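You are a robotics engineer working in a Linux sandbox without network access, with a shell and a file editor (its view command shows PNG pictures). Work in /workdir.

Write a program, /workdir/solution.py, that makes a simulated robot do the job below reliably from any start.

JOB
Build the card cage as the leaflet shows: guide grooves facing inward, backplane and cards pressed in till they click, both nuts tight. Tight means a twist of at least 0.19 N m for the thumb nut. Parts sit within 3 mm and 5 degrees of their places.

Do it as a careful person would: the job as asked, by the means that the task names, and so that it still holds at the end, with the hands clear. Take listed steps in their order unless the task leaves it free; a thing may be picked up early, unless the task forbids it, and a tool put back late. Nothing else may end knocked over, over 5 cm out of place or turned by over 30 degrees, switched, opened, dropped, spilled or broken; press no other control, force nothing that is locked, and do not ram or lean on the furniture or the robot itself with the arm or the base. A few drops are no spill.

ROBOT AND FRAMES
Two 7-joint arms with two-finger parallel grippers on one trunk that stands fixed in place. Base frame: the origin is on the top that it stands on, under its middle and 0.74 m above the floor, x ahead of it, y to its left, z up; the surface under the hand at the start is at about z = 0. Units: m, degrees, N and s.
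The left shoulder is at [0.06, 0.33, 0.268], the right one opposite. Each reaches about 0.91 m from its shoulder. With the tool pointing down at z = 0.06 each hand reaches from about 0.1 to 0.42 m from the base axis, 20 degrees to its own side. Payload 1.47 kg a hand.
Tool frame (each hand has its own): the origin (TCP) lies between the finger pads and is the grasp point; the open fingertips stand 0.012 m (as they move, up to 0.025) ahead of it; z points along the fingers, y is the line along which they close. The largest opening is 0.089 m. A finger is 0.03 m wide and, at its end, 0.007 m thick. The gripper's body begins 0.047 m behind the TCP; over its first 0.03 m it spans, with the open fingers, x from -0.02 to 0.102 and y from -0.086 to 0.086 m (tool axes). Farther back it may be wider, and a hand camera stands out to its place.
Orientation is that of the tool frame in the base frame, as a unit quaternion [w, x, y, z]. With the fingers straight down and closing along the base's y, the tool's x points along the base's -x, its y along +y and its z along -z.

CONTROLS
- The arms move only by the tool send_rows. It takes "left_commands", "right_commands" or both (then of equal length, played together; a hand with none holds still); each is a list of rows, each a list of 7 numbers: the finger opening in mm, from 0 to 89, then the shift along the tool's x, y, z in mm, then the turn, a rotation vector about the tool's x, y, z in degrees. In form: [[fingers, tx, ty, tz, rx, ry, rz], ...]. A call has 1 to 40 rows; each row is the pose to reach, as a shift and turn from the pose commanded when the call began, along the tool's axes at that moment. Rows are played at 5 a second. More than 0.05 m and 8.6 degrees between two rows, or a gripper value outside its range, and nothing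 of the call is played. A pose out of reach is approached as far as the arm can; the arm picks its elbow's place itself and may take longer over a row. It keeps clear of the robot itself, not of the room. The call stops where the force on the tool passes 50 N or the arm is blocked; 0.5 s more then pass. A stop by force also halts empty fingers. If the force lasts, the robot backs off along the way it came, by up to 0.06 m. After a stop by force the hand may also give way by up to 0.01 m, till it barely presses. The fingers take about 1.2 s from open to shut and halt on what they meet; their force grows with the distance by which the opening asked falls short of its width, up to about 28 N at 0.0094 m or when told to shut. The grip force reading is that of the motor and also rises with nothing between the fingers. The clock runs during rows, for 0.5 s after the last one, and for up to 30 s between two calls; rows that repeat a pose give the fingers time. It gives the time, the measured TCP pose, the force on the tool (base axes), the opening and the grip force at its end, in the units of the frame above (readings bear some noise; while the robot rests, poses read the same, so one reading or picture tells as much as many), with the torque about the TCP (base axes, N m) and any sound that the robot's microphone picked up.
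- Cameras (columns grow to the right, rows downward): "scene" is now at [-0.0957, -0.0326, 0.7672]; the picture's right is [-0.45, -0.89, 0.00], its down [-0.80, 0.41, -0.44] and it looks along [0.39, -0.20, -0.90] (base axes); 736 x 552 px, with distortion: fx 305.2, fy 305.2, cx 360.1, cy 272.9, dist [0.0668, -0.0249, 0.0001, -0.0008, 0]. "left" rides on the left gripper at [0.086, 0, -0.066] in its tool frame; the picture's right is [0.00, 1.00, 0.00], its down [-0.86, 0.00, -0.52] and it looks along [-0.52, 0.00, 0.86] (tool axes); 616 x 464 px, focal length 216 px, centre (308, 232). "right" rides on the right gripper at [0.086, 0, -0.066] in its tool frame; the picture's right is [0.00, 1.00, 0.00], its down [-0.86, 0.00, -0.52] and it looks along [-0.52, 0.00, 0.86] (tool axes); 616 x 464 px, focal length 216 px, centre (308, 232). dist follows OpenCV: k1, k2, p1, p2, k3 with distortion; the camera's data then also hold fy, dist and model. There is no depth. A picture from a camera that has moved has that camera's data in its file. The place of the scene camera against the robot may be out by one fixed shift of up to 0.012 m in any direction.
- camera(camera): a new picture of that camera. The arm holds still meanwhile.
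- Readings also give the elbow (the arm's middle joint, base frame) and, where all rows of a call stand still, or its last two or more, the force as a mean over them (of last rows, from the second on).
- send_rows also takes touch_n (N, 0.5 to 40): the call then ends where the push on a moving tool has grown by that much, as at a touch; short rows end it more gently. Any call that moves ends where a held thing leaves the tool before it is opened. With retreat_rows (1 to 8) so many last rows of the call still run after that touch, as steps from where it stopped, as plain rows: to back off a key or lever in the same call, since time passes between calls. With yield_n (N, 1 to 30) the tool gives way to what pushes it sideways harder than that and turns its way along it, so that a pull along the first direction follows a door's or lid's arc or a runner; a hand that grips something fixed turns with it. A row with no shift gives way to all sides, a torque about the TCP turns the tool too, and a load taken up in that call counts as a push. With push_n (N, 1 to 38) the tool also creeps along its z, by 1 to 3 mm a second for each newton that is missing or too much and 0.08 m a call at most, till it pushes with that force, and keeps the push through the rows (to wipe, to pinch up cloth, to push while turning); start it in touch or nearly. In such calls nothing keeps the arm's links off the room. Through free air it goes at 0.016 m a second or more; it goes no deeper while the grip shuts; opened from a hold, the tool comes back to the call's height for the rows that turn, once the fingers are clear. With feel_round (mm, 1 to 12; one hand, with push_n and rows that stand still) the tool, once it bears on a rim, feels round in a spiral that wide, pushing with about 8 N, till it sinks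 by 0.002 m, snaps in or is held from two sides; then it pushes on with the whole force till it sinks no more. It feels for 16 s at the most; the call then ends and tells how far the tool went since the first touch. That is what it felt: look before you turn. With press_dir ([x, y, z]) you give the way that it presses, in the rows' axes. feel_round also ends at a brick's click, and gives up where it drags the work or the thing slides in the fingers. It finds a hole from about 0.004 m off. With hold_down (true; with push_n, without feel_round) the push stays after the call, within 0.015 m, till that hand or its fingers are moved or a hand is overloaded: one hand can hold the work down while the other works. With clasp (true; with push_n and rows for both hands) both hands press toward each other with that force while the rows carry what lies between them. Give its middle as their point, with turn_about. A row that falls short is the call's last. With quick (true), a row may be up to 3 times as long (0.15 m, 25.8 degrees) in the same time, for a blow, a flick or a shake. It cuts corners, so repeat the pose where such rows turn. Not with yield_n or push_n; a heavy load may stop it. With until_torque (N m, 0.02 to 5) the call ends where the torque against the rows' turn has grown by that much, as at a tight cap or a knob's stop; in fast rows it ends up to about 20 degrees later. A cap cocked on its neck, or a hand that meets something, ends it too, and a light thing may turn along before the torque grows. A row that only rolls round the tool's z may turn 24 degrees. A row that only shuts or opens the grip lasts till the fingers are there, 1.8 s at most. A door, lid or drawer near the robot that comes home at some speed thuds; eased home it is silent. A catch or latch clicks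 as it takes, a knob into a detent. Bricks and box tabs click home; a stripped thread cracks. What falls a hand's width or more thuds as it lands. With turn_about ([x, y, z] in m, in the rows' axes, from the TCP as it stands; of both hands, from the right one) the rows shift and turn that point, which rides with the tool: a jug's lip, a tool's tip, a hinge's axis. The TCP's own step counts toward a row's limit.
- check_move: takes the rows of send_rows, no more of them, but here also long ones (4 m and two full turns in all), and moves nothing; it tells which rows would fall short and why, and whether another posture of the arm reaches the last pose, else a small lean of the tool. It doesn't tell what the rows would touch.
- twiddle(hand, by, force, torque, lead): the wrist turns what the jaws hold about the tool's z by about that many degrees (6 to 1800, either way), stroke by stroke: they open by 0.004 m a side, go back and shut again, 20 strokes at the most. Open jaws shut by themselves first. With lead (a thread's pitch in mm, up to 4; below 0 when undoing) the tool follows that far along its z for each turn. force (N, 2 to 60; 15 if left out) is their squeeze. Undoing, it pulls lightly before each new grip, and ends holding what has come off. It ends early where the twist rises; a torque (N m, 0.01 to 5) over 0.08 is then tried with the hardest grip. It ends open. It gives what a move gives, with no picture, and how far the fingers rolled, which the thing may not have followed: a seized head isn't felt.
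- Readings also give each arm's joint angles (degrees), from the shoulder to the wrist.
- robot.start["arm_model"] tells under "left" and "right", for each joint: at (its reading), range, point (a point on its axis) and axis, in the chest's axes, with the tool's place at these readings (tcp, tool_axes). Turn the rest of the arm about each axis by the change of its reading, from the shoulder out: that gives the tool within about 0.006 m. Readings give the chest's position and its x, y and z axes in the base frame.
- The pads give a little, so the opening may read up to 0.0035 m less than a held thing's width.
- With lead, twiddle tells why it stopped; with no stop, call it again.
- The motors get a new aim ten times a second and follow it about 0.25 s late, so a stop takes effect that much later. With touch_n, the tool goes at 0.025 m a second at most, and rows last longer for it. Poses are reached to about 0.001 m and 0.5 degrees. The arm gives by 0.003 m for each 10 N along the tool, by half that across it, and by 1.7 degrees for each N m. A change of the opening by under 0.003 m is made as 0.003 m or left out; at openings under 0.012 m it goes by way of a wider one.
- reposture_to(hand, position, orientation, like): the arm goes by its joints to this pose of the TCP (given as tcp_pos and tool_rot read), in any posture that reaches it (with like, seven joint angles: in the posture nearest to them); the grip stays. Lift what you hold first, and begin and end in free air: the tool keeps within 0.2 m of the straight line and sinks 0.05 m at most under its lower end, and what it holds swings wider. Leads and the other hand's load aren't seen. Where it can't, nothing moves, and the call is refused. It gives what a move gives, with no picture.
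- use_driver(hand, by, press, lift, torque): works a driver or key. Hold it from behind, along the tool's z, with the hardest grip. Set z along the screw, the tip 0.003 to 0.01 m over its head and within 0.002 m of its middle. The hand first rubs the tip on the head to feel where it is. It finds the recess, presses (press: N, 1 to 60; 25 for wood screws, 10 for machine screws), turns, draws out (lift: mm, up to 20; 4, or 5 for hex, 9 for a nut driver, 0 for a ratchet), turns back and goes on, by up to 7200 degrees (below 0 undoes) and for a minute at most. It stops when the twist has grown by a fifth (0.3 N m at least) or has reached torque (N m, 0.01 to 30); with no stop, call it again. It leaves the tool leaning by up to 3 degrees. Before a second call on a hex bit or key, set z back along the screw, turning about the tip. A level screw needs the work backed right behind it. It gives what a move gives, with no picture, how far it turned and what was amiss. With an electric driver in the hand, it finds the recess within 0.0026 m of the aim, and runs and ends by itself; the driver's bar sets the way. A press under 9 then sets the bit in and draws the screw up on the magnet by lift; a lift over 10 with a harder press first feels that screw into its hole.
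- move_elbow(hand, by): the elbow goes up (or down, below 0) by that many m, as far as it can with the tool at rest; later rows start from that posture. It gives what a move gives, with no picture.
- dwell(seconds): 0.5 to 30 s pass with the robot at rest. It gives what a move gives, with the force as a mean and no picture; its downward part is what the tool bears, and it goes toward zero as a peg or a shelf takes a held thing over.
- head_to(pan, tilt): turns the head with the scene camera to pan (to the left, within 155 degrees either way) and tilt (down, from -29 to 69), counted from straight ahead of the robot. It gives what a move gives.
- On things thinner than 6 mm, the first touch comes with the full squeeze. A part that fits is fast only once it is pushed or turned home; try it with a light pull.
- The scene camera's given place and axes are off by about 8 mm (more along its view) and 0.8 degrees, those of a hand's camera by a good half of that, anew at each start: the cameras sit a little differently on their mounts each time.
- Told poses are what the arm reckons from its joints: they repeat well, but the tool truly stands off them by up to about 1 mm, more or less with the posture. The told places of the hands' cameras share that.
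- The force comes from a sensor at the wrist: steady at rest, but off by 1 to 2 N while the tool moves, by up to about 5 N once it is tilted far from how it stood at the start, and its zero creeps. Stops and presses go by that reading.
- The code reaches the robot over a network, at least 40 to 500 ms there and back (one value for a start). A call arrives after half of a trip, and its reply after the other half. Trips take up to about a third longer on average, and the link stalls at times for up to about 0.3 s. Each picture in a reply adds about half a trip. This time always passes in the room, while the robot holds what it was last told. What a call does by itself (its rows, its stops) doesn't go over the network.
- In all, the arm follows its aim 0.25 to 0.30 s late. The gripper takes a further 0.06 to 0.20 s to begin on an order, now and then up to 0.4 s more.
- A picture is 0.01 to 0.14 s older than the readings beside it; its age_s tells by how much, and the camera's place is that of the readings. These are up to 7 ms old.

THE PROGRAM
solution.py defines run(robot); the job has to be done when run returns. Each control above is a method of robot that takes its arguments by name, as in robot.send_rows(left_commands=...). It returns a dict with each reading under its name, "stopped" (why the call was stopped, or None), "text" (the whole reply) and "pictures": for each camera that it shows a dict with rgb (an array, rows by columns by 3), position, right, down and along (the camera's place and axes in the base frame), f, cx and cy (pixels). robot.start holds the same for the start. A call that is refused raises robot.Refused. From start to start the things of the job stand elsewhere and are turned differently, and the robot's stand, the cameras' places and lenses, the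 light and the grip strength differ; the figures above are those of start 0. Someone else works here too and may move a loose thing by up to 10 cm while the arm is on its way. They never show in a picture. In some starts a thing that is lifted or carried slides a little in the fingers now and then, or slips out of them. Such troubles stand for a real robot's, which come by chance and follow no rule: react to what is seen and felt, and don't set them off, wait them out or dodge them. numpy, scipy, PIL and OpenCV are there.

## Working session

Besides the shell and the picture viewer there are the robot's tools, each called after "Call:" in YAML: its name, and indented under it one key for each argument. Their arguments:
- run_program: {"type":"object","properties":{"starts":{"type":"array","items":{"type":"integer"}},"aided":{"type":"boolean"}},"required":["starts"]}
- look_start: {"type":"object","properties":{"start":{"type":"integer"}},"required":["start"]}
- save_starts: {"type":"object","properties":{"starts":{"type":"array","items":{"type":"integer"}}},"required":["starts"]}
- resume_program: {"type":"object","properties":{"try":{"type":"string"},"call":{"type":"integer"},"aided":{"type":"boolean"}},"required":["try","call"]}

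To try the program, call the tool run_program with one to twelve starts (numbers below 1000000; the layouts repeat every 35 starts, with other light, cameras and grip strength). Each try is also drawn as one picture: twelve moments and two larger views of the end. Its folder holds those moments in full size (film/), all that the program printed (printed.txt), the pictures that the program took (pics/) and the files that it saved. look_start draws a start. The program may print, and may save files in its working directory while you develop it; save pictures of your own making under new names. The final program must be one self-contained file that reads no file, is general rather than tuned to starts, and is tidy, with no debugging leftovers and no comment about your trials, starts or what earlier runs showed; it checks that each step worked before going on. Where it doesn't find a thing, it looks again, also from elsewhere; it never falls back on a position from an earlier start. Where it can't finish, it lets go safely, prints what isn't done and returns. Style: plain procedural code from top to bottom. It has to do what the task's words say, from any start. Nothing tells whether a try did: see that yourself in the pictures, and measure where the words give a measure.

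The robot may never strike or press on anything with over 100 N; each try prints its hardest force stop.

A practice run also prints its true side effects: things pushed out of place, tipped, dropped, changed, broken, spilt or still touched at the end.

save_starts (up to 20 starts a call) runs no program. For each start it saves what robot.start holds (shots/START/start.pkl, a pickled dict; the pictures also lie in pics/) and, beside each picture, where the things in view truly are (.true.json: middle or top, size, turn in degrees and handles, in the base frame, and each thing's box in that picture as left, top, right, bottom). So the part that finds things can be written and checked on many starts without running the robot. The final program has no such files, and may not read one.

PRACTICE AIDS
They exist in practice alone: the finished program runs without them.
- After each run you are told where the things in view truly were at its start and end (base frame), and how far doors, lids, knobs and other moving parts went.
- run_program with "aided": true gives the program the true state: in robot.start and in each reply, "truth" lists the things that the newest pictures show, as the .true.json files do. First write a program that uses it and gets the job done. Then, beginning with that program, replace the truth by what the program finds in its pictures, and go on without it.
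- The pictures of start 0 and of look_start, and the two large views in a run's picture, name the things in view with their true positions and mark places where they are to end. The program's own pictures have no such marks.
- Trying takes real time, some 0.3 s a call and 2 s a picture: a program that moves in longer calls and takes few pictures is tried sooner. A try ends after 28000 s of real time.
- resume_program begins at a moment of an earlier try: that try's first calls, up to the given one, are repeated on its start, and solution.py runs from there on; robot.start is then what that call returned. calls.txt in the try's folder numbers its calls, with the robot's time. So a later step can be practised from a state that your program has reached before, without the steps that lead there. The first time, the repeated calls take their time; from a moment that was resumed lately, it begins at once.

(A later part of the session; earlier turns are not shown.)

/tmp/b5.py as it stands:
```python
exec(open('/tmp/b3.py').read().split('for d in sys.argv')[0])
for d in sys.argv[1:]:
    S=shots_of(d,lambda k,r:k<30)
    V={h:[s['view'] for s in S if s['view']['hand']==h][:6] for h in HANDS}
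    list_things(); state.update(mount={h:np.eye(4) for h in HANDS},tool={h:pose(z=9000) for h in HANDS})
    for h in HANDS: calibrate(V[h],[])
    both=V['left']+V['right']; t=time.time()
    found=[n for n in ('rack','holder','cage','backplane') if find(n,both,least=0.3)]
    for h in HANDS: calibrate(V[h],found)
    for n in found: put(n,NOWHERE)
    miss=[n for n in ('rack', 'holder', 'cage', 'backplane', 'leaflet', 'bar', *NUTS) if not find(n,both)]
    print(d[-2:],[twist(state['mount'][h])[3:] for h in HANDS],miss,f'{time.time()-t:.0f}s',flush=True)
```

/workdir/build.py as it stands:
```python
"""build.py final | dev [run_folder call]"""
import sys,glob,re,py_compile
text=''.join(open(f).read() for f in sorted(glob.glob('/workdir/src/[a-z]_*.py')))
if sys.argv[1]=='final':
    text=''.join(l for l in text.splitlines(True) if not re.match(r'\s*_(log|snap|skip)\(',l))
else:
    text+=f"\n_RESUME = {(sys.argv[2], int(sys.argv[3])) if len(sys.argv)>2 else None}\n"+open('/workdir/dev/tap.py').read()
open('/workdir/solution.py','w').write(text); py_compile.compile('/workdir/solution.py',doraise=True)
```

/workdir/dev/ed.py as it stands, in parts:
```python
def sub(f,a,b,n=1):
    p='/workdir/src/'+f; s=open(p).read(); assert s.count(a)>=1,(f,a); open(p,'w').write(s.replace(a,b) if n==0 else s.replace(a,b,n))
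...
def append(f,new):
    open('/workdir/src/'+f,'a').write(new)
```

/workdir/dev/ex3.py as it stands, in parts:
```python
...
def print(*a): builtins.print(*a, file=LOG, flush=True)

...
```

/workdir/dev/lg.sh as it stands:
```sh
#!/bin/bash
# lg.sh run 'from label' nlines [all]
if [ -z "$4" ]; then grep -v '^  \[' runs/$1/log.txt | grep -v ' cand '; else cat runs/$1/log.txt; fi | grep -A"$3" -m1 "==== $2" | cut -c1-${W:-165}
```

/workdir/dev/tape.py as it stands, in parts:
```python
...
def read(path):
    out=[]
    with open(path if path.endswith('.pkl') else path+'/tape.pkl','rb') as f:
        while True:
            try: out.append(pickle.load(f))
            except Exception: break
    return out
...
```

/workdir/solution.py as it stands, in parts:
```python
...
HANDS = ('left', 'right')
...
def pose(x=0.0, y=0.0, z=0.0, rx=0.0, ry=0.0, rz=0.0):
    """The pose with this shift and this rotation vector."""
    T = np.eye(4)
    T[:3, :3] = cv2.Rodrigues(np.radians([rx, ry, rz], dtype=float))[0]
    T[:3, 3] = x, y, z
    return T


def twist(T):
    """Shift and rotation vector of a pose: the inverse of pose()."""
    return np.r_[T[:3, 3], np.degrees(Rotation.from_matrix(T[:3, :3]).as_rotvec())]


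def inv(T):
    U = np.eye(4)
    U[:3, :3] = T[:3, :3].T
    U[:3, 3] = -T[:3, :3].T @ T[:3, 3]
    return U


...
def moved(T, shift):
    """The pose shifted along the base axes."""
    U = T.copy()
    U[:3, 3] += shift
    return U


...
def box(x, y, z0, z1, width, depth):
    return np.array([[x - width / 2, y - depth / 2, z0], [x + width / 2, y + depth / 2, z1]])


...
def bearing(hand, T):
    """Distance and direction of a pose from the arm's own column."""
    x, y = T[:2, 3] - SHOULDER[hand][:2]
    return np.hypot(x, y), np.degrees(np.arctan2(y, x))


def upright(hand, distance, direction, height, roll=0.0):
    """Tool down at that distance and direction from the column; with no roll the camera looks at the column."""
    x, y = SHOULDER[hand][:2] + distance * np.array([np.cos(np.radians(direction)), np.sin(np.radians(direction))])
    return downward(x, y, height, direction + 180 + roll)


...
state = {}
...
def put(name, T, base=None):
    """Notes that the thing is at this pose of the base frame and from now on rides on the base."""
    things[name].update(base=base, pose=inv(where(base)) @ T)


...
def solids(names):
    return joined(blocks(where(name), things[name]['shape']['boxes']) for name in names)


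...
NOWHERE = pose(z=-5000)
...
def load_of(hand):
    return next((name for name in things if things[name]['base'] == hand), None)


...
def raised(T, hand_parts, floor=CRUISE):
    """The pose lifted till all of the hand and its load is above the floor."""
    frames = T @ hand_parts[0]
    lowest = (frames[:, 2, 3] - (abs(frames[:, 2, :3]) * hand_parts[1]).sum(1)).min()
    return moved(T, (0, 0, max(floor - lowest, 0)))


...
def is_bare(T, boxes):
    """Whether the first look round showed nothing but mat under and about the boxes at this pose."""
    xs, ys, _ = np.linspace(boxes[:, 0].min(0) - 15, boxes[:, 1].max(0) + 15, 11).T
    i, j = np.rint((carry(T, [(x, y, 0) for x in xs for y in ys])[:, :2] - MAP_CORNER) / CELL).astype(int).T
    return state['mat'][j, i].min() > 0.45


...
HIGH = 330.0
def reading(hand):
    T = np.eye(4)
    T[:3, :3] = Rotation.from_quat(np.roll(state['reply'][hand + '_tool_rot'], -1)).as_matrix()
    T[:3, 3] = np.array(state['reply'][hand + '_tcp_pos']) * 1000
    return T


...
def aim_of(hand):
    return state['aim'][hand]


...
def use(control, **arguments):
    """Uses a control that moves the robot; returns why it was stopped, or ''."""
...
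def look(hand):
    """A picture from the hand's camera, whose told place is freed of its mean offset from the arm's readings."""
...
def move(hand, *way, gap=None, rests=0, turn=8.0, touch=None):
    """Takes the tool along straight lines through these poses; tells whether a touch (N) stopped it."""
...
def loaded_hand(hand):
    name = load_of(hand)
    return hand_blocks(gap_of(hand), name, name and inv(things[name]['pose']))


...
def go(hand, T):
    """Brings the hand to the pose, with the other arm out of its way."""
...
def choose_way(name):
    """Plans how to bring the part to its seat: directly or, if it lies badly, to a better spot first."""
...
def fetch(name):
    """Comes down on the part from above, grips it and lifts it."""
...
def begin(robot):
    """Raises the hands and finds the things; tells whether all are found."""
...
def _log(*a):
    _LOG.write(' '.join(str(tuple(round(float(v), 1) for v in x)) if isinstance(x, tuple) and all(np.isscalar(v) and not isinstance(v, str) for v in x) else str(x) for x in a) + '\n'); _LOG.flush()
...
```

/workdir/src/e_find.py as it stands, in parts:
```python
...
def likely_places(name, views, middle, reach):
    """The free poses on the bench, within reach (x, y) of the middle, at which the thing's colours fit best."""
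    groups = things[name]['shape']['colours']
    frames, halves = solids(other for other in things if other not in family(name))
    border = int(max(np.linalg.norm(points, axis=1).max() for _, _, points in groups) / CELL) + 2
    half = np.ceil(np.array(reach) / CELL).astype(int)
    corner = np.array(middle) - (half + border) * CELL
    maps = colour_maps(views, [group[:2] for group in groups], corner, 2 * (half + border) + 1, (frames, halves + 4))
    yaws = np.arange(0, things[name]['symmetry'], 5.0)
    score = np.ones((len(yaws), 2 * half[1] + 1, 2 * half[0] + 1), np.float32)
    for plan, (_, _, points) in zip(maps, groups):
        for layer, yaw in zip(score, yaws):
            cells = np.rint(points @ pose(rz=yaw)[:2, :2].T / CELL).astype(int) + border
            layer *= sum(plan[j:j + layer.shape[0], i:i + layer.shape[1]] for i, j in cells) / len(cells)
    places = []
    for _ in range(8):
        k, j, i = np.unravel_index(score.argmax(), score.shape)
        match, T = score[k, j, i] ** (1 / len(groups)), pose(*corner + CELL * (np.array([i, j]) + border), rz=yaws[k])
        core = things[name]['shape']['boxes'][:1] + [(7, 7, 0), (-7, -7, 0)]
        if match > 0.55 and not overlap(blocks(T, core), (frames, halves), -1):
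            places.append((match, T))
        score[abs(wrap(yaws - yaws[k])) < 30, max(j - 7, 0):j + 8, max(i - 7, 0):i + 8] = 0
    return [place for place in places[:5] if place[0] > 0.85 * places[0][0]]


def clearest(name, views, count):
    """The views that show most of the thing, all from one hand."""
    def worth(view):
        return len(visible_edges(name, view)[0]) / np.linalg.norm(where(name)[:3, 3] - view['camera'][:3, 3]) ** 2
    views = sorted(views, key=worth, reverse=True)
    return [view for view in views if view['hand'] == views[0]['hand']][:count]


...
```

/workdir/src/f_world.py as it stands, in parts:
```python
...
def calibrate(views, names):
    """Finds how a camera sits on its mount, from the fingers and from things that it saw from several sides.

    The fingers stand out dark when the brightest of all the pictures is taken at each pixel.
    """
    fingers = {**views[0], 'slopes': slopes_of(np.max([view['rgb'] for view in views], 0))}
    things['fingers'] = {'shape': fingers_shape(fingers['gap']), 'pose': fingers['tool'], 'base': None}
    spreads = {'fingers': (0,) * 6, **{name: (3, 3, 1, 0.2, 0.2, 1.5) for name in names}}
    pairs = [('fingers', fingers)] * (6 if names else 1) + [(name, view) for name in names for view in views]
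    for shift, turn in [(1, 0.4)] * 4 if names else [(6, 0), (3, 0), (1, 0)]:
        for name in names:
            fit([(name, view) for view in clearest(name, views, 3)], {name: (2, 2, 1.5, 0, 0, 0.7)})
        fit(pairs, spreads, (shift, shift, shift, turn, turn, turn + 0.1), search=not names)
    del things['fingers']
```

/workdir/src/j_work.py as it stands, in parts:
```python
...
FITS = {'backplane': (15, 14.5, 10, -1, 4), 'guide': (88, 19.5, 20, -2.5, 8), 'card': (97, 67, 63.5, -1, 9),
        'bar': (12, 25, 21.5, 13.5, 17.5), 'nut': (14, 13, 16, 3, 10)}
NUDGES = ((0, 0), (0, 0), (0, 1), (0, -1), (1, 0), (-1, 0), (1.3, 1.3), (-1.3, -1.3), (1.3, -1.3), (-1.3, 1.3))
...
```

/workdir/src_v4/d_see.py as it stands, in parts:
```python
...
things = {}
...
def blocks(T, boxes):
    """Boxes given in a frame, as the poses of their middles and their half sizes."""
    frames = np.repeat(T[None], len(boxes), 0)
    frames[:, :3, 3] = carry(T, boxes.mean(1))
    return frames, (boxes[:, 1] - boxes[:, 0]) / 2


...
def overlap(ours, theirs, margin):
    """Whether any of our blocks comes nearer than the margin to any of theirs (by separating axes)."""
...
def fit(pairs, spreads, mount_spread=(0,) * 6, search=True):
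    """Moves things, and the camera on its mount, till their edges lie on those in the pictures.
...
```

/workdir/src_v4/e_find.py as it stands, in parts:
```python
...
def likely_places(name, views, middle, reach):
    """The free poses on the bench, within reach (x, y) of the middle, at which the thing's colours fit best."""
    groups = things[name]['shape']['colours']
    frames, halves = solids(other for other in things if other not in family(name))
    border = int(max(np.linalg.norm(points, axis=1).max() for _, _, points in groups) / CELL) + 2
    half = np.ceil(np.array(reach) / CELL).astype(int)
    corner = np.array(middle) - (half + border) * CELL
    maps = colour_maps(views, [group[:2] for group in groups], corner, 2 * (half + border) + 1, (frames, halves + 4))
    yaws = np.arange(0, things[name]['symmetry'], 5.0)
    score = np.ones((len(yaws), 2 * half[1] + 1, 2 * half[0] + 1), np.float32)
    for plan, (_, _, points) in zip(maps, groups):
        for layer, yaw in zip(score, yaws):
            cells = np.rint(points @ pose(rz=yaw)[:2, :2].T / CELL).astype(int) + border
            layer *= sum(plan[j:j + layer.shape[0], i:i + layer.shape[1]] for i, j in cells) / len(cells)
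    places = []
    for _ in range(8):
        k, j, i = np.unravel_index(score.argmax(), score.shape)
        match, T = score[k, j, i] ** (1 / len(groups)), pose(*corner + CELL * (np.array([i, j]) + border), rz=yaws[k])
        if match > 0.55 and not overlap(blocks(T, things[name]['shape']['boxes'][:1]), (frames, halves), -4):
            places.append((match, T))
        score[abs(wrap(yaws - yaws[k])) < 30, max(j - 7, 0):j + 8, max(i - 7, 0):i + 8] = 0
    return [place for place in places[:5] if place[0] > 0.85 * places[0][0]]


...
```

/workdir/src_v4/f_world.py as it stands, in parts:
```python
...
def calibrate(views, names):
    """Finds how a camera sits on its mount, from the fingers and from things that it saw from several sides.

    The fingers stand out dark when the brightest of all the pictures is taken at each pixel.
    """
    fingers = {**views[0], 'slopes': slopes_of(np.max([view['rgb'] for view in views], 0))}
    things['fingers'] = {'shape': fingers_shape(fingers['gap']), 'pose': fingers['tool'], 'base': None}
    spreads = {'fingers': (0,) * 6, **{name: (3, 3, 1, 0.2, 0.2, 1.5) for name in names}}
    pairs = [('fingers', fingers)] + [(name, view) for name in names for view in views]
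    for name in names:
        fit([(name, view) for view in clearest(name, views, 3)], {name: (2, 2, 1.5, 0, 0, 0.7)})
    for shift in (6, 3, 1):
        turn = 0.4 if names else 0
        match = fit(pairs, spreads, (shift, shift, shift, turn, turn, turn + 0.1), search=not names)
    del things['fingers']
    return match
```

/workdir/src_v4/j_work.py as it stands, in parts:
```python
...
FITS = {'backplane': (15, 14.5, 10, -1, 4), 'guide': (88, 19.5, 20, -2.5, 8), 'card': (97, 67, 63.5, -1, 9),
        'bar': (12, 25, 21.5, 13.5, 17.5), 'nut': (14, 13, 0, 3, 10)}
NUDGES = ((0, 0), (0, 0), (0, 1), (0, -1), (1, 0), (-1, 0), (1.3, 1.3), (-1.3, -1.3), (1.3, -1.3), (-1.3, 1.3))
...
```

```bash
cd /workdir && python3 - <<'E'
import glob,re
for d in sorted(glob.glob('runs/0[12]*_start*')):
    try: L=open(d+'/log.txt').read().split('\n')
    except: continue
    part=''
    for i,l in enumerate(L):
        if l.startswith('===='): part=l[5:]
        if 'held thing left' in l and l.startswith('  ['):
            prev=[x for x in L[:i] if x.startswith('  [') and 'p=' in x][-2:]
            f=lambda x:re.sub(r' F=.* g=',' g=',x)[:95]
            print(d[5:],part); [print('     ',f(x)) for x in prev+[l]]
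E
```

```text
015_start0 backplane at call 34
        [40] 86s send l {'touch_n': 5} p=[161.8  62.2  27.8] g=26.4  
        [41] 88s send l  p=[161.8  62.2  27.9] g=12.0  
        [42] 90s send l  p=[162.5  61.7 136.1] g=0.0 STOP stopped in row 6 (left hand): the held thin
015_start15 bar at call 761
        [768] 1194s send l  p=[126.4 -79.9  31.7] g=16.0  
        [769] 1196s send l  p=[126.5 -79.1 182.2] g=16.0  
        [770] 1198s repo l  p=[125.3 -85.3 347.8] g=0.0 STOP stopped (left hand): the held thing left
015_start6 yellow card at call 297
        [302] 421s send r {'touch_n': 5} p=[ 582.4 -376.5  111.6] g=26.0  
        [303] 422s send r  p=[ 582.3 -376.5  111.7] g=13.3  
        [304] 424s send r  p=[ 582.5 -376.2  249.1] g=0.0 STOP stopped in row 6 (right hand): the hel
017_start0 green card at call 226
        [231] 362s send r {'touch_n': 5} p=[ 344.6 -434.6  112.7] g=26.0  
        [232] 364s send r  p=[ 344.6 -434.7  112.8] g=12.8  
        [233] 365s send r  p=[ 344.4 -434.4  221.4] g=0.0 STOP stopped in row 6 (right hand): the hel
017_start3 backplane at call 34
        [40] 82s send l {'touch_n': 5} p=[128.5 118.   28.3] g=25.6  
        [41] 83s send l  p=[128.4 118.1  28.1] g=12.0  
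        [42] 85s send l  p=[128.2 117.6 139. ] g=0.0 STOP stopped in row 6 (left hand): the held thin
017_start3 red card at call 230
        [240] 394s send r {'touch_n': 5} p=[ 294.6 -372.   112.7] g=28.4  
        [241] 395s send r  p=[ 294.6 -372.   112.8] g=13.2  
        [242] 397s send r  p=[ 294.9 -372.2  202.5] g=0.0 STOP stopped in row 5 (right hand): the hel
022_start40 backplane at call 40
        [46] 99s send l {'touch_n': 5} p=[160.  612.9  27.9] g=26.0  
        [47] 101s send l  p=[160.  612.8  27.9] g=12.0  
        [48] 102s send l  p=[159.6 611.8 176.8] g=0.0 STOP stopped in row 6 (left hand): the held thi
022_start47 backplane at call 34
        [40] 87s send l {'touch_n': 5} p=[187.8  88.   28.2] g=26.0  
        [41] 88s send l  p=[187.8  88.1  28.3] g=12.0  
        [42] 90s send l  p=[188.1  88.4 178.8] g=0.0 STOP stopped in row 6 (left hand): the held thin
022_start52 guide 3 at call 101
        [106] 180s send l {'touch_n': 5} p=[540.  329.5  94.9] g=28.3  
        [107] 182s send l  p=[540.  329.5  94.9] g=13.9  
        [108] 183s send l  p=[539.3 329.1 221. ] g=0.0 STOP stopped in row 6 (left hand): the held th
023_start60 first nut at call 303
        [310] 451s send r  p=[ 288.  -356.4   27.6] g=24.8  
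        [311] 452s send r  p=[ 287.5 -356.7  177.5] g=24.8  
        [312] 454s repo r  p=[ 387.3 -225.3  227.7] g=0.0 STOP stopped (right hand): the held thing l
023_start66 guide 7 at call 173
        [179] 334s send r  p=[300.7 -17.4  95.5] g=14.0  
        [180] 336s send r  p=[301.  -17.  242.8] g=14.0  
        [181] 339s repo r  p=[ 350.1 -161.8  255.6] g=0.0 STOP stopped (right hand): the held thing l
```

```bash
cd /workdir && python3 - <<'E'
import sys; sys.path.insert(0,'dev')
from ed import *
sub('f_world.py',"""    pairs = [('fingers', fingers)] + [(name, view) for name in names for view in views]
    for name in names:
        fit([(name, view) for view in clearest(name, views, 3)], {name: (2, 2, 1.5, 0, 0, 0.7)})
    for shift in (6, 3, 1):
        turn = 0.4 if names else 0
        match = fit(pairs, spreads, (shift, shift, shift, turn, turn, turn + 0.1), search=not names)
    del things['fingers']
    return match
""","""    pairs = [('fingers', fingers)] * (6 if names else 1) + [(name, view) for name in names for view in views]
    for shift, turn in [(1, 0.4)] * 4 if names else [(6, 0), (3, 0), (1, 0)]:
        for name in names:
            fit([(name, view) for view in clearest(name, views, 3)], {name: (2, 2, 1.5, 0, 0, 0.7)})
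        fit(pairs, spreads, (shift, shift, shift, turn, turn, turn + 0.1), search=not names)
    del things['fingers']
""")
sub('e_find.py',"""        if match > 0.55 and not overlap(blocks(T, things[name]['shape']['boxes'][:1]), (frames, halves), -4):""",
"""        core = things[name]['shape']['boxes'][:1] + [(7, 7, 0), (-7, -7, 0)]
        if match > 0.55 and not overlap(blocks(T, core), (frames, halves), -1):""")
sub('j_work.py',"'nut': (14, 13, 0, 3, 10)}","'nut': (14, 13, 16, 3, 10)}")
E
(python3 /tmp/b5.py runs/022_start* > /tmp/o1.txt &  python3 /tmp/b5.py runs/023_start* > /tmp/o2.txt; wait); cat /tmp/o1.txt /tmp/o2.txt | sed 's/array//g'
```

```text
39 [([-0.15, -0.21,  0.49]), ([-0.03,  0.01, -0.01])] [] 28s
40 [([-0.32,  0.65,  0.60]), ([ 0.05, -0.04, -0.20])] [] 26s
42 [([ 0.26,  0.20,  0.48]), ([ 0.04,  0.28, -0.39])] [] 28s
44 [([-0.29, -0.00, -0.06]), ([ 0.10, -0.54, -0.17])] [] 29s
45 [([-0.07,  0.12,  0.19]), ([-0.13, -0.38,  0.05])] [] 26s
46 [([-0.03, -0.45, -0.03]), ([ 0.13,  0.05,  0.05])] [] 26s
47 [([ 0.17,  0.13, -0.13]), ([-0.30, -0.02,  0.56])] [] 25s
48 [([ 0.62, -0.32,  0.63]), ([ 0.39,  0.32,  0.02])] [] 24s
49 [([ 0.04,  0.25,  0.08]), ([-0.19,  0.58,  0.32])] ['cage'] 27s
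51 [([-0.41, -0.07, -0.28]), ([-0.10, -0.04, -0.18])] [] 29s
52 [([ 0.02,  0.04, -0.11]), ([ 0.07,  0.15, -0.34])] [] 30s
53 [([-0.02,  0.13, -0.05]), ([ 0.05,  0.25, -0.58])] [] 28s
54 [([ 0.21, -0.12,  0.28]), ([ 0.19, -0.28,  0.18])] [] 30s
55 [([-0.15, -0.04, -0.41]), ([ 0.59,  0.21, -0.42])] [] 28s
56 [([ 0.40,  0.23, -0.10]), ([-0.21,  0.49, -0.12])] [] 27s
57 [([ 0.15,  0.04,  0.01]), ([-0.18, -0.08, -0.57])] [] 28s
58 [([ 0.06, -0.11,  0.03]), ([-0.45,  0.26,  0.12])] [] 29s
59 [([ 0.18,  0.01, -0.25]), ([ 0.19,  0.06, -0.40])] [] 30s
60 [([ 0.40, -0.07,  0.01]), ([-0.04,  0.38, -0.02])] [] 24s
61 [([ 0.00,  0.32, -0.03]), ([ 0.00, -0.08, -0.06])] ['second nut'] 29s
62 [([-0.37,  0.17, -0.02]), ([-0.24,  0.23, -0.63])] [] 25s
63 [([ 0.47, -0.12,  0.49]), ([ 0.17, -0.23, -0.18])] [] 29s
65 [([-0.29, -0.20, -0.01]), ([ 0.54,  0.02,  0.05])] [] 27s
66 [([ 0.36,  0.02, -0.43]), ([-0.24, -0.00, -0.15])] ['bar'] 26s
```

```bash
cd /workdir && sed -i 's/flush=True)$/flush=True); print("\\n".join(l for l in LOG if "cage" in l))/' /tmp/b5.py && python3 /tmp/b5.py runs/022_start49; grep 'cand cage' runs/022_start49/log.txt | head -12; W=220 dev/lg.sh 023_start66 'guide 7' 22 all
```

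```text
49 [array([ 0.04,  0.25,  0.08]), array([-0.19,  0.58,  0.32])] ['cage'] 15s
   cand cage [ 281.32  337.41  176.73] 0.87 0.41
   cand cage [281.35 337.65  -3.27] 0.87 0.46
   cand cage [ 320.83  333.83  177.19] 0.84 0.17
   cand cage [320.65 333.66  -2.78] 0.84 0.16
   cand cage [241.03 338.06  -3.13] 0.81 0.19
   cand cage [280.18 338.08  -3.22] 0.92 0.49
   cand cage [ 280.35  337.97  176.89] 0.92 0.41
   cand cage [319.70 334.39  -2.71] 0.85 0.17
   cand cage [ 320.03  334.25  176.86] 0.85 0.17
   cand cage [240.32 338.23  -3.14] 0.83 0.19
   cand cage [281.07 337.74 176.71] 0.87 0.44
   cand cage [281.08 337.88  -3.38] 0.87 0.54
   cand cage [321.07 334.53 176.86] 0.86 0.17
   cand cage [320.77 334.7   -2.74] 0.86 0.16
   cand cage [241.   339.2  176.76] 0.82 0.2
   cand cage [280.25 337.69 177.08] 0.89 0.47
   cand cage [280.18 337.7   -2.97] 0.89 0.56
   cand cage [320.15 334.38  -2.91] 0.87 0.19
   cand cage [320.19 333.93 177.06] 0.87 0.19
   cand cage [240.45 338.74 176.79] 0.83 0.21
==== guide 7 at call 173
PLAN guide 7 right 11 [  0.     0.    91.93 127.28 127.28  -0.  ] (394.6, 52.4) (216.6, -18.1) 
  [174] 327s repo r  p=[300.2 -17.  175. ] F=[0.1, -0.1, -0.1] M=[0.02, 0.02, 0.0] g=28.4  
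  [175] 328s send r  p=[300.6 -17.5 175.1] F=[0.3, 0.1, -0.2] M=[0.0, 0.05, 0.0] g=28.4  
  [176] 330s send r  p=[300.8 -17.  128.6] F=[0.2, 0.3, 0.0] M=[-0.04, 0.04, -0.01] g=28.4  
  [177] camera right 
   refit holder 0.89 [ 0.25 -0.28 -0.04  0.   -0.    0.01] 
   rider guide 7 0.88 [-0.03  0.14  0.04 -0.01 -0.01 -0.02] TRUE-EST [0.3 0.  0.6] yaw -0.2 tilt 0
  [178] 332s send r {'touch_n': 5} p=[300.7 -17.5  95.4] F=[0.2, 0.2, 0.1] M=[-0.04, 0.03, 0.0] g=28.4  
  [179] 334s send r  p=[300.7 -17.4  95.5] F=[0.2, 0.3, 0.1] M=[-0.05, 0.04, 0.0] g=14.0  
  [180] 336s send r  p=[301.  -17.  242.8] F=[0.3, 0.3, -0.3] M=[-0.02, 0.05, 0.0] g=14.0  
  [181] 339s repo r  p=[ 350.1 -161.8  255.6] F=[2.1, -1.9, 0.6] M=[0.13, 0.22, -0.01] g=0.0 STOP stopped (right hand): the held thing left the tool; the commanded pose is now the measured heard: thud | 
TROUBLE guide 7 stopped (right hand): the held thing left the tool; the commanded pose is now the measured one
  [182] 341s send r  p=[ 348.9 -157.7  255.8] F=[0.4, 0.3, -0.2] M=[-0.05, 0.06, -0.02] g=0.0  
LOST guide 7 [ 349.45 -157.53  163.78    0.18    0.2  -112.15]
  [183] 342s send r  p=[ 348.9 -157.7  255.8] F=[0.5, 0.2, -0.2] M=[-0.03, 0.08, -0.02] g=25.9  
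  [184] 345s repo r  p=[300.4 -16.9 330.1] F=[0.4, 0.2, -0.1] M=[-0.02, 0.06, 0.0] g=25.9  
  [185] camera right 
  [186] 349s repo r  p=[300.5 -16.8 329.7] F=[0.4, 0.3, -0.2] M=[-0.03, 0.07, 0.0] g=25.9  
  [187] camera right 
  [188] 353s repo r  p=[300.9 -17.  329.5] F=[0.3, 0.4, -0.2] M=[-0.05, 0.04, -0.01] g=25.9  
  [189] camera right 
   refit holder 0.87 [ 0.1  -1.12 -0.29 -0.   -0.   -0.01] 
```

```bash
cd /workdir && python3 - <<'E'
import glob,re,collections
import numpy as np
R=collections.defaultdict(list)
for d in sorted(glob.glob('runs/02[0-3]*_start*')):
    try: L=open(d+'/log.txt').read().split('\n')
    except: continue
    part=''
    for l in L:
        if l.startswith('===='): part=l[5:].split(' at')[0]
        m=re.match(r'   (refit|rider|locate) (.*?) (cage |holder |rack )?([01]\.\d+) \[(.*?)\] ?(TRUE-EST \[(.*?)\])?',l)
        if m:
            k=m[1]+' '+re.sub(r' \d|red |green |blue |yellow |first |second ','',m[2]); e=np.linalg.norm(np.array(m[7].split(),float)) if m[7] else -1
            R[k].append((float(m[4]),round(e,1),d[-2:],part))
for k,v in R.items():
    good=sorted(x for x in v if x[1]<5 or x[1]>150); bad=sorted((x for x in v if 5<=x[1]<=150),reverse=True)
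    print(k,len(v),'good low:',[f'{a} {c} {p}' for a,b,c,p in good[:7]],'\n      bad high:',[f'{a} e{b} {c} {p}' for a,b,c,p in bad[:6]])
E
```

```text
refit cage 1382 good low: ['0.48 55 yellow card', '0.48 55 bar', '0.49 55 bar', '0.5 55 bar', '0.51 58 second nut', '0.51 55 bar', '0.51 55 bar'] 
      bad high: []
refit backplane 58 good low: ['0.77 45 backplane', '0.81 49 backplane', '0.83 46 backplane', '0.83 48 backplane', '0.84 39 backplane', '0.84 56 backplane', '0.84 45 backplane'] 
      bad high: ['0.21 e83.7 61 backplane', '0.05 e68.3 46 backplane', '0.05 e66.4 55 backplane']
rider backplane 24 good low: ['0.64 48 backplane', '0.67 61 backplane', '0.68 60 backplane', '0.68 47 backplane', '0.7 42 backplane', '0.7 39 backplane', '0.7 44 backplane'] 
      bad high: []
refit holder 214 good low: ['0.69 46 guide 3', '0.7 46 guide 1', '0.7 46 guide 2', '0.7 46 guide 4', '0.73 52 guide 3', '0.74 52 guide 3', '0.77 44 guide 1'] 
      bad high: []
rider guide 387 good low: ['0.25 47 guide 5', '0.28 47 guide 6', '0.33 48 guide 2', '0.35 48 guide 8', '0.36 47 guide 8', '0.37 48 guide 3', '0.42 48 guide 7'] 
      bad high: []
refit rack 92 good low: ['0.65 47 green card', '0.69 55 red card', '0.7 46 red card', '0.7 49 red card', '0.71 44 green card', '0.71 44 red card', '0.71 47 red card'] 
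      bad high: []
rider card 184 good low: ['0.5 55 yellow card', '0.57 46 yellow card', '0.57 55 blue card', '0.58 47 green card', '0.61 48 red card', '0.61 44 red card', '0.62 49 yellow card'] 
      bad high: []
refit bar 46 good low: ['0.77 46 bar', '0.83 42 bar', '0.87 55 bar', '0.89 48 bar', '0.89 52 bar', '0.9 40 bar', '0.91 46 bar'] 
      bad high: []
rider bar 27 good low: ['0.42 60 bar', '0.51 55 bar', '0.59 46 bar', '0.63 40 bar', '0.64 63 bar', '0.64 65 bar', '0.64 52 bar'] 
      bad high: ['0.3 e12.6 55 bar', '0.09 e12.3 55 bar']
refit nut 90 good low: ['0.88 45 second nut', '0.9 46 second nut', '0.9 59 first nut', '0.9 58 first nut', '0.91 62 second nut', '0.91 47 first nut', '0.91 58 second nut'] 
      bad high: ['1.0 e133.8 39 first nut', '1.0 e65.0 46 first nut', '0.95 e133.8 39 first nut', '0.94 e64.6 46 first nut', '0.1 e54.2 40 first nut']
rider nut 86 good low: ['0.76 47 second nut', '0.78 45 second nut', '0.78 56 first nut', '0.8 40 first nut', '0.81 49 first nut', '0.82 42 second nut', '0.84 45 second nut'] 
      bad high: []
locate backplane 6 good low: ['0.04 47 backplane', '0.06 47 backplane', '0.08 47 backplane', '0.09 40 backplane', '0.1 40 backplane', '0.13 40 backplane'] 
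      bad high: []
locate guide 45 good low: ['0.61 47 guide 6', '0.62 47 guide 6', '0.62 47 guide 5', '0.63 47 guide 6', '0.64 47 guide 5', '0.7 47 guide 5', '0.75 52 guide 3'] 
      bad high: ['0.3 e41.3 66 guide 7', '0.29 e42.3 66 guide 7', '0.29 e41.7 66 guide 7', '0.28 e41.8 66 guide 7', '0.28 e41.3 66 guide 7', '0.27 e41.6 66 guide 7']
locate bar 12 good low: ['0.41 55 bar', '0.43 55 bar', '0.53 55 bar', '0.58 55 bar'] 
      bad high: ['0.45 e6.8 55 bar', '0.4 e12.0 55 bar', '0.36 e11.6 55 bar', '0.36 e8.9 55 bar', '0.35 e11.7 55 bar', '0.35 e6.3 55 bar']
locate nut 18 good low: ['0.11 60 first nut', '0.12 60 first nut', '0.12 60 first nut', '0.12 60 first nut', '0.12 60 first nut', '0.12 60 first nut', '0.13 60 first nut'] 
      bad high: []
```

```bash
cd /workdir && cat > dev/exp_drop.py <<'E'


# ---- experiment: drop parts and look at them
def _drop_at(name, T, push):
    hand, grip, width = None, None, None
    fetch(name); hand = things[name]['base']
    U = raised(moved(aim_of(hand), np.r_[T[:2, 3] - aim_of(hand)[:2, 3], 0]), loaded_hand(hand))
    U = raised(upright(hand, *bearing(hand, T), 100), loaded_hand(hand))
    go(hand, U)
    a = np.random.uniform(0, 6.28); d = np.array([np.cos(a), np.sin(a), 0]) * push
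    rows = [[0.0 if k < 1 else width_ + 20, *twist(inv(U) @ moved(U, d * (k + 1)) @ pose(rx=push / 12 * (k + 1), rz=push / 5 * (k + 1))).tolist()] for width_ in [state['way']['width']] for k in range(4)]
    use('send_rows', **{hand + '_commands': rows}); state['aim'][hand] = reading(hand); state['gap'][hand] = rows[-1][0]
    put(name, NOWHERE); move(hand, gap=39, rests=3)
    _log('DROPPED', name, T[:2, 3])
    for h in (HIGH, 200):
        for roll in (-120, 0, 120):
            try:
                go(hand, upright(hand, *bearing(hand, T), h, roll)); look(hand)
            except RuntimeError as e: _log(e)
    for t in _D['truth']['things'] if isinstance(_D['truth'], dict) else _D['truth']:
        if np.linalg.norm(np.array(t['centre'][:2]) * 1000 - T[:2, 3]) < 130 and t['centre'][2] < 0.05: _log('   T', t)
def _run(robot):
    begin(robot); np.random.seed(1)
    room = solids(things); big = box(0, 0, 0, 50, 90, 90)[None]
    stops = [pose(x, y) for x in range(100, 601, 20) for y in range(-640, 641, 20)]
    stops = [T for T in stops if is_bare(T, big) and not overlap(blocks(T, big), room, 30) and 260 < min(bearing(h, T)[0] for h in HANDS) < 480]
    used = []
    for name, push in (('guide 1', 10), ('red card', 15), ('guide 2', 25), ('first nut', 25), ('guide 3', 15), ('blue card', 25), ('guide 4', 25)):
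        try:
            choose_way(name); hand = state['way']['hand']
            free = [T for T in stops if all(np.linalg.norm(T[:2, 3] - u) > 150 for u in used) and 260 < bearing(hand, T)[0] < 500 and abs(bearing(hand, T)[1]) < 80]
            if not free: continue
            T = min(free, key=lambda T: abs(bearing(hand, T)[0] - 350)); used.append(T[:2, 3])
            _drop_at(name, T, push)
        except RuntimeError as e:
            _log('TROUBLE', name, e)
            for h in HANDS:
                if load_of(h): put(load_of(h), NOWHERE)
E
python3 build.py dev && cat dev/exp_drop.py >> solution.py && python3 -c "import py_compile;py_compile.compile('solution.py',doraise=True)"
```

```text
(no output)
```

Call:
run_program:
  starts: [1,7,12,14,23]
  aided: true

```text
start 1: the program ran to its end; ended at 61 s after 34 calls; force stops 0; side effects: none; picture: runs/024_start1/film.png
truly, at the start (base frame, m): cage chassis middle [0.308, 0.248, 0.064], turned -6.0 degrees; card guide middle [0.349, 0.555, 0.048], turned 90.0 degrees; card guide middle [0.349, 0.515, 0.048], turned 90.0 degrees; card guide middle [0.349, 0.475, 0.048], turned 90.0 degrees; card guide middle [0.349, 0.435, 0.048], turned 90.0 degrees; card guide middle [0.401, 0.555, 0.048], turned -90.0 degrees; card guide middle [0.401, 0.515, 0.048], turned -90.0 degrees; card guide middle [0.401, 0.475, 0.048], turned -90.0 degrees; card guide middle [0.401, 0.435, 0.048], turned -90.0 degrees; hold-down bar middle [0.289, -0.246, 0.006], turned 179.0 degrees; backplane middle [0.17, 0.558, 0.008], turned -130.0 degrees; red card middle [0.345, -0.022, 0.053], turned -90.0 degrees; green card middle [0.345, 0.066, 0.053], turned -90.0 degrees; blue card middle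 [0.345, -0.066, 0.053], turned -90.0 degrees; yellow card middle [0.345, 0.022, 0.053], turned -90.0 degrees; thumb nut middle [0.111, 0.012, 0.007], turned 95.0 degrees
truly, at the end (base frame, m): cage chassis middle [0.308, 0.248, 0.064], turned -6.0 degrees; card guide middle [0.349, 0.555, 0.048], turned 90.0 degrees; card guide middle [0.349, 0.515, 0.048], turned 90.0 degrees; card guide middle [0.349, 0.475, 0.048], turned 90.0 degrees; card guide middle [0.349, 0.435, 0.048], turned 90.0 degrees; card guide middle [0.401, 0.555, 0.048], turned -90.0 degrees; card guide middle [0.401, 0.515, 0.048], turned -90.0 degrees; card guide middle [0.401, 0.475, 0.048], turned -90.0 degrees; card guide middle [0.401, 0.435, 0.048], turned -90.0 degrees; hold-down bar middle [0.289, -0.246, 0.006], turned 179.0 degrees; backplane middle [0.17, 0.558, 0.008], turned -130.0 degrees; red card middle [0.345, -0.022, 0.053], turned -90.0 degrees; green card middle [0.345, 0.066, 0.053], turned -90.0 degrees; blue card middle [0.345, -0.066, 0.053], turned -90.0 degrees; yellow card middle [0.345, 0.022, 0.053], turned -90.0 degrees; thumb nut middle [0.111, 0.012, 0.007], turned 95.0 degrees
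 big), room, 30) and 260 < min(bearing(h, T)[0] for h in HANDS) < 480]
                                 ~~~~~~~^^^^^^^^
  File "solution.py", line 793, in is_bare
    return state['mat'][j, i].min() > 0.45
           ~~~~~~~~~~~~^^^^^^
IndexError: index 350 is out of bounds for axis 0 with size 350

start 7: the program ran to its end; ended at 56 s after 34 calls; force stops 0; side effects: none; picture: runs/024_start7/film.png
truly, at the start (base frame, m): cage chassis middle [0.327, 0.171, 0.064], turned 4.0 degrees; card guide middle [0.349, 0.505, 0.048], turned 90.0 degrees; card guide middle [0.349, 0.465, 0.048], turned 90.0 degrees; card guide middle [0.349, 0.425, 0.048], turned 90.0 degrees; card guide middle [0.349, 0.385, 0.048], turned 90.0 degrees; card guide middle [0.401, 0.505, 0.048], turned -90.0 degrees; card guide middle [0.401, 0.465, 0.048], turned -90.0 degrees; card guide middle [0.401, 0.425, 0.048], turned -90.0 degrees; card guide middle [0.401, 0.385, 0.048], turned -90.0 degrees; hold-down bar middle [0.092, 0.096, 0.006], turned -84.0 degrees; backplane middle [0.22, 0.499, 0.008], turned 5.0 degrees; red card middle [0.345, -0.072, 0.053], turned -90.0 degrees; green card middle [0.345, 0.016, 0.053], turned -90.0 degrees; blue card middle [0.345, -0.116, 0.053], turned -90.0 degrees; yellow card middle [0.345, -0.028, 0.053], turned -90.0 degrees; thumb nut middle [0.264, -0.198, 0.007], turned -22.0 degrees
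truly, at the end (base frame, m): cage chassis middle [0.327, 0.171, 0.064], turned 4.0 degrees; card guide middle [0.349, 0.505, 0.048], turned 90.0 degrees; card guide middle [0.349, 0.465, 0.048], turned 90.0 degrees; card guide middle [0.349, 0.425, 0.048], turned 90.0 degrees; card guide middle [0.349, 0.385, 0.048], turned 90.0 degrees; card guide middle [0.401, 0.505, 0.048], turned -90.0 degrees; card guide middle [0.401, 0.465, 0.048], turned -90.0 degrees; card guide middle [0.401, 0.425, 0.048], turned -90.0 degrees; card guide middle [0.401, 0.385, 0.048], turned -90.0 degrees; hold-down bar middle [0.092, 0.096, 0.006], turned -84.0 degrees; backplane middle [0.22, 0.499, 0.008], turned 5.0 degrees; red card middle [0.345, -0.072, 0.053], turned -90.0 degrees; green card middle [0.345, 0.016, 0.053], turned -90.0 degrees; blue card middle [0.345, -0.116, 0.053], turned -90.0 degrees; yellow card middle [0.345, -0.028, 0.053], turned -90.0 degrees; thumb nut middle [0.264, -0.198, 0.007], turned -22.0 degrees
 big), room, 30) and 260 < min(bearing(h, T)[0] for h in HANDS) < 480]
                                 ~~~~~~~^^^^^^^^
  File "solution.py", line 793, in is_bare
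    return state['mat'][j, i].min() > 0.45
           ~~~~~~~~~~~~^^^^^^
IndexError: index 350 is out of bounds for axis 0 with size 350

start 12: the program ran to its end; ended at 53 s after 34 calls; force stops 0; side effects: none; picture: runs/024_start12/film.png
truly, at the start (base frame, m): cage chassis middle [0.266, -0.124, 0.064], turned -17.0 degrees; card guide middle [0.349, 0.155, 0.048], turned 90.0 degrees; card guide middle [0.349, 0.115, 0.048], turned 90.0 degrees; card guide middle [0.349, 0.075, 0.048], turned 90.0 degrees; card guide middle [0.349, 0.035, 0.048], turned 90.0 degrees; card guide middle [0.401, 0.155, 0.048], turned -90.0 degrees; card guide middle [0.401, 0.115, 0.048], turned -90.0 degrees; card guide middle [0.401, 0.075, 0.048], turned -90.0 degrees; card guide middle [0.401, 0.035, 0.048], turned -90.0 degrees; hold-down bar middle [0.55, -0.584, 0.006], turned 72.0 degrees; backplane middle [0.173, 0.103, 0.008], turned 119.0 degrees; red card middle [0.345, -0.422, 0.053], turned -90.0 degrees; green card middle [0.345, -0.334, 0.053], turned -90.0 degrees; blue card middle [0.345, -0.466, 0.053], turned -90.0 degrees; yellow card middle [0.345, -0.378, 0.053], turned -90.0 degrees; thumb nut middle [0.199, -0.318, 0.007], turned 41.0 degrees
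truly, at the end (base frame, m): cage chassis middle [0.266, -0.124, 0.064], turned -17.0 degrees; card guide middle [0.349, 0.155, 0.048], turned 90.0 degrees; card guide middle [0.349, 0.115, 0.048], turned 90.0 degrees; card guide middle [0.349, 0.075, 0.048], turned 90.0 degrees; card guide middle [0.349, 0.035, 0.048], turned 90.0 degrees; card guide middle [0.401, 0.155, 0.048], turned -90.0 degrees; card guide middle [0.401, 0.115, 0.048], turned -90.0 degrees; card guide middle [0.401, 0.075, 0.048], turned -90.0 degrees; card guide middle [0.401, 0.035, 0.048], turned -90.0 degrees; hold-down bar middle [0.55, -0.584, 0.006], turned 72.0 degrees; backplane middle [0.173, 0.103, 0.008], turned 119.0 degrees; red card middle [0.345, -0.422, 0.053], turned -90.0 degrees; green card middle [0.345, -0.334, 0.053], turned -90.0 degrees; blue card middle [0.345, -0.466, 0.053], turned -90.0 degrees; yellow card middle [0.345, -0.378, 0.053], turned -90.0 degrees; thumb nut middle [0.199, -0.318, 0.007], turned 41.0 degrees
 big), room, 30) and 260 < min(bearing(h, T)[0] for h in HANDS) < 480]
                                 ~~~~~~~^^^^^^^^
  File "solution.py", line 793, in is_bare
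    return state['mat'][j, i].min() > 0.45
           ~~~~~~~~~~~~^^^^^^
IndexError: index 350 is out of bounds for axis 0 with size 350

start 14: the program ran to its end; ended at 60 s after 34 calls; force stops 0; side effects: none; picture: runs/024_start14/film.png
truly, at the start (base frame, m): cage chassis middle [0.28, 0.337, 0.064], turned -3.0 degrees; card guide middle [0.349, 0.655, 0.048], turned 90.0 degrees; card guide middle [0.349, 0.615, 0.048], turned 90.0 degrees; card guide middle [0.349, 0.575, 0.048], turned 90.0 degrees; card guide middle [0.349, 0.535, 0.048], turned 90.0 degrees; card guide middle [0.401, 0.655, 0.048], turned -90.0 degrees; card guide middle [0.401, 0.615, 0.048], turned -90.0 degrees; card guide middle [0.401, 0.575, 0.048], turned -90.0 degrees; card guide middle [0.401, 0.535, 0.048], turned -90.0 degrees; hold-down bar middle [0.176, 0.132, 0.006], turned -118.0 degrees; backplane middle [0.124, 0.523, 0.008], turned 141.0 degrees; red card middle [0.345, 0.078, 0.053], turned -90.0 degrees; green card middle [0.345, 0.166, 0.053], turned -90.0 degrees; blue card middle [0.345, 0.034, 0.053], turned -90.0 degrees; yellow card middle [0.345, 0.122, 0.053], turned -90.0 degrees; thumb nut middle [0.272, -0.09, 0.007], turned -48.0 degrees
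truly, at the end (base frame, m): cage chassis middle [0.28, 0.337, 0.064], turned -3.0 degrees; card guide middle [0.349, 0.655, 0.048], turned 90.0 degrees; card guide middle [0.349, 0.615, 0.048], turned 90.0 degrees; card guide middle [0.349, 0.575, 0.048], turned 90.0 degrees; card guide middle [0.349, 0.535, 0.048], turned 90.0 degrees; card guide middle [0.401, 0.655, 0.048], turned -90.0 degrees; card guide middle [0.401, 0.615, 0.048], turned -90.0 degrees; card guide middle [0.401, 0.575, 0.048], turned -90.0 degrees; card guide middle [0.401, 0.535, 0.048], turned -90.0 degrees; hold-down bar middle [0.176, 0.132, 0.006], turned -118.0 degrees; red card middle [0.345, 0.078, 0.053], turned -90.0 degrees; green card middle [0.345, 0.166, 0.053], turned -90.0 degrees; blue card middle [0.345, 0.034, 0.053], turned -90.0 degrees; yellow card middle [0.345, 0.122, 0.053], turned -90.0 degrees; thumb nut middle [0.272, -0.09, 0.007], turned -48.0 degrees; thumb nut middle [0.427, -0.062, 0.007], turned -91.0 degrees
 big), room, 30) and 260 < min(bearing(h, T)[0] for h in HANDS) < 480]
                                 ~~~~~~~^^^^^^^^
  File "solution.py", line 793, in is_bare
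    return state['mat'][j, i].min() > 0.45
           ~~~~~~~~~~~~^^^^^^
IndexError: index 350 is out of bounds for axis 0 with size 350

start 23: the program ran to its end; ended at 60 s after 34 calls; force stops 0; side effects: none; picture: runs/024_start23/film.png
truly, at the start (base frame, m): cage chassis middle [0.339, 0.024, 0.064], turned 16.0 degrees; card guide middle [0.349, 0.355, 0.048], turned 90.0 degrees; card guide middle [0.349, 0.315, 0.048], turned 90.0 degrees; card guide middle [0.349, 0.275, 0.048], turned 90.0 degrees; card guide middle [0.349, 0.235, 0.048], turned 90.0 degrees; card guide middle [0.401, 0.355, 0.048], turned -90.0 degrees; card guide middle [0.401, 0.315, 0.048], turned -90.0 degrees; card guide middle [0.401, 0.275, 0.048], turned -90.0 degrees; card guide middle [0.401, 0.235, 0.048], turned -90.0 degrees; hold-down bar middle [0.215, -0.234, 0.006], turned -85.0 degrees; backplane middle [0.077, 0.173, 0.008], turned -158.0 degrees; red card middle [0.345, -0.222, 0.053], turned -90.0 degrees; green card middle [0.345, -0.134, 0.053], turned -90.0 degrees; blue card middle [0.345, -0.266, 0.053], turned -90.0 degrees; yellow card middle [0.345, -0.178, 0.053], turned -90.0 degrees; thumb nut middle [0.504, -0.356, 0.007], turned 167.0 degrees
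truly, at the end (base frame, m): cage chassis middle [0.339, 0.024, 0.064], turned 16.0 degrees; card guide middle [0.349, 0.355, 0.048], turned 90.0 degrees; card guide middle [0.349, 0.315, 0.048], turned 90.0 degrees; card guide middle [0.349, 0.275, 0.048], turned 90.0 degrees; card guide middle [0.349, 0.235, 0.048], turned 90.0 degrees; card guide middle [0.401, 0.355, 0.048], turned -90.0 degrees; card guide middle [0.401, 0.315, 0.048], turned -90.0 degrees; card guide middle [0.401, 0.275, 0.048], turned -90.0 degrees; card guide middle [0.401, 0.235, 0.048], turned -90.0 degrees; hold-down bar middle [0.215, -0.234, 0.006], turned -85.0 degrees; backplane middle [0.077, 0.173, 0.008], turned -158.0 degrees; red card middle [0.345, -0.222, 0.053], turned -90.0 degrees; green card middle [0.345, -0.134, 0.053], turned -90.0 degrees; blue card middle [0.345, -0.266, 0.053], turned -90.0 degrees; yellow card middle [0.345, -0.178, 0.053], turned -90.0 degrees; thumb nut middle [0.504, -0.356, 0.007], turned 167.0 degrees
 big), room, 30) and 260 < min(bearing(h, T)[0] for h in HANDS) < 480]
                                 ~~~~~~~^^^^^^^^
  File "solution.py", line 793, in is_bare
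    return state['mat'][j, i].min() > 0.45
           ~~~~~~~~~~~~^^^^^^
IndexError: index 350 is out of bounds for axis 0 with size 350
```

```bash
cd /workdir && sed -i 's/range(100, 601, 20) for y in range(-640, 641, 20)/range(100, 601, 20) for y in range(-620, 621, 20)/' dev/exp_drop.py && python3 - <<'E'
import numpy as np
print((620+45+15+700)/4,(600+60+100)/4)
E
python3 build.py dev && cat dev/exp_drop.py >> solution.py && python3 -c "import py_compile;py_compile.compile('solution.py',doraise=True)"; grep -n "_run" solution.py
```

```text
345.0 190.0
1554:_run = run
1567:        _run(_Tap(robot))
1592:def _run(robot):
```

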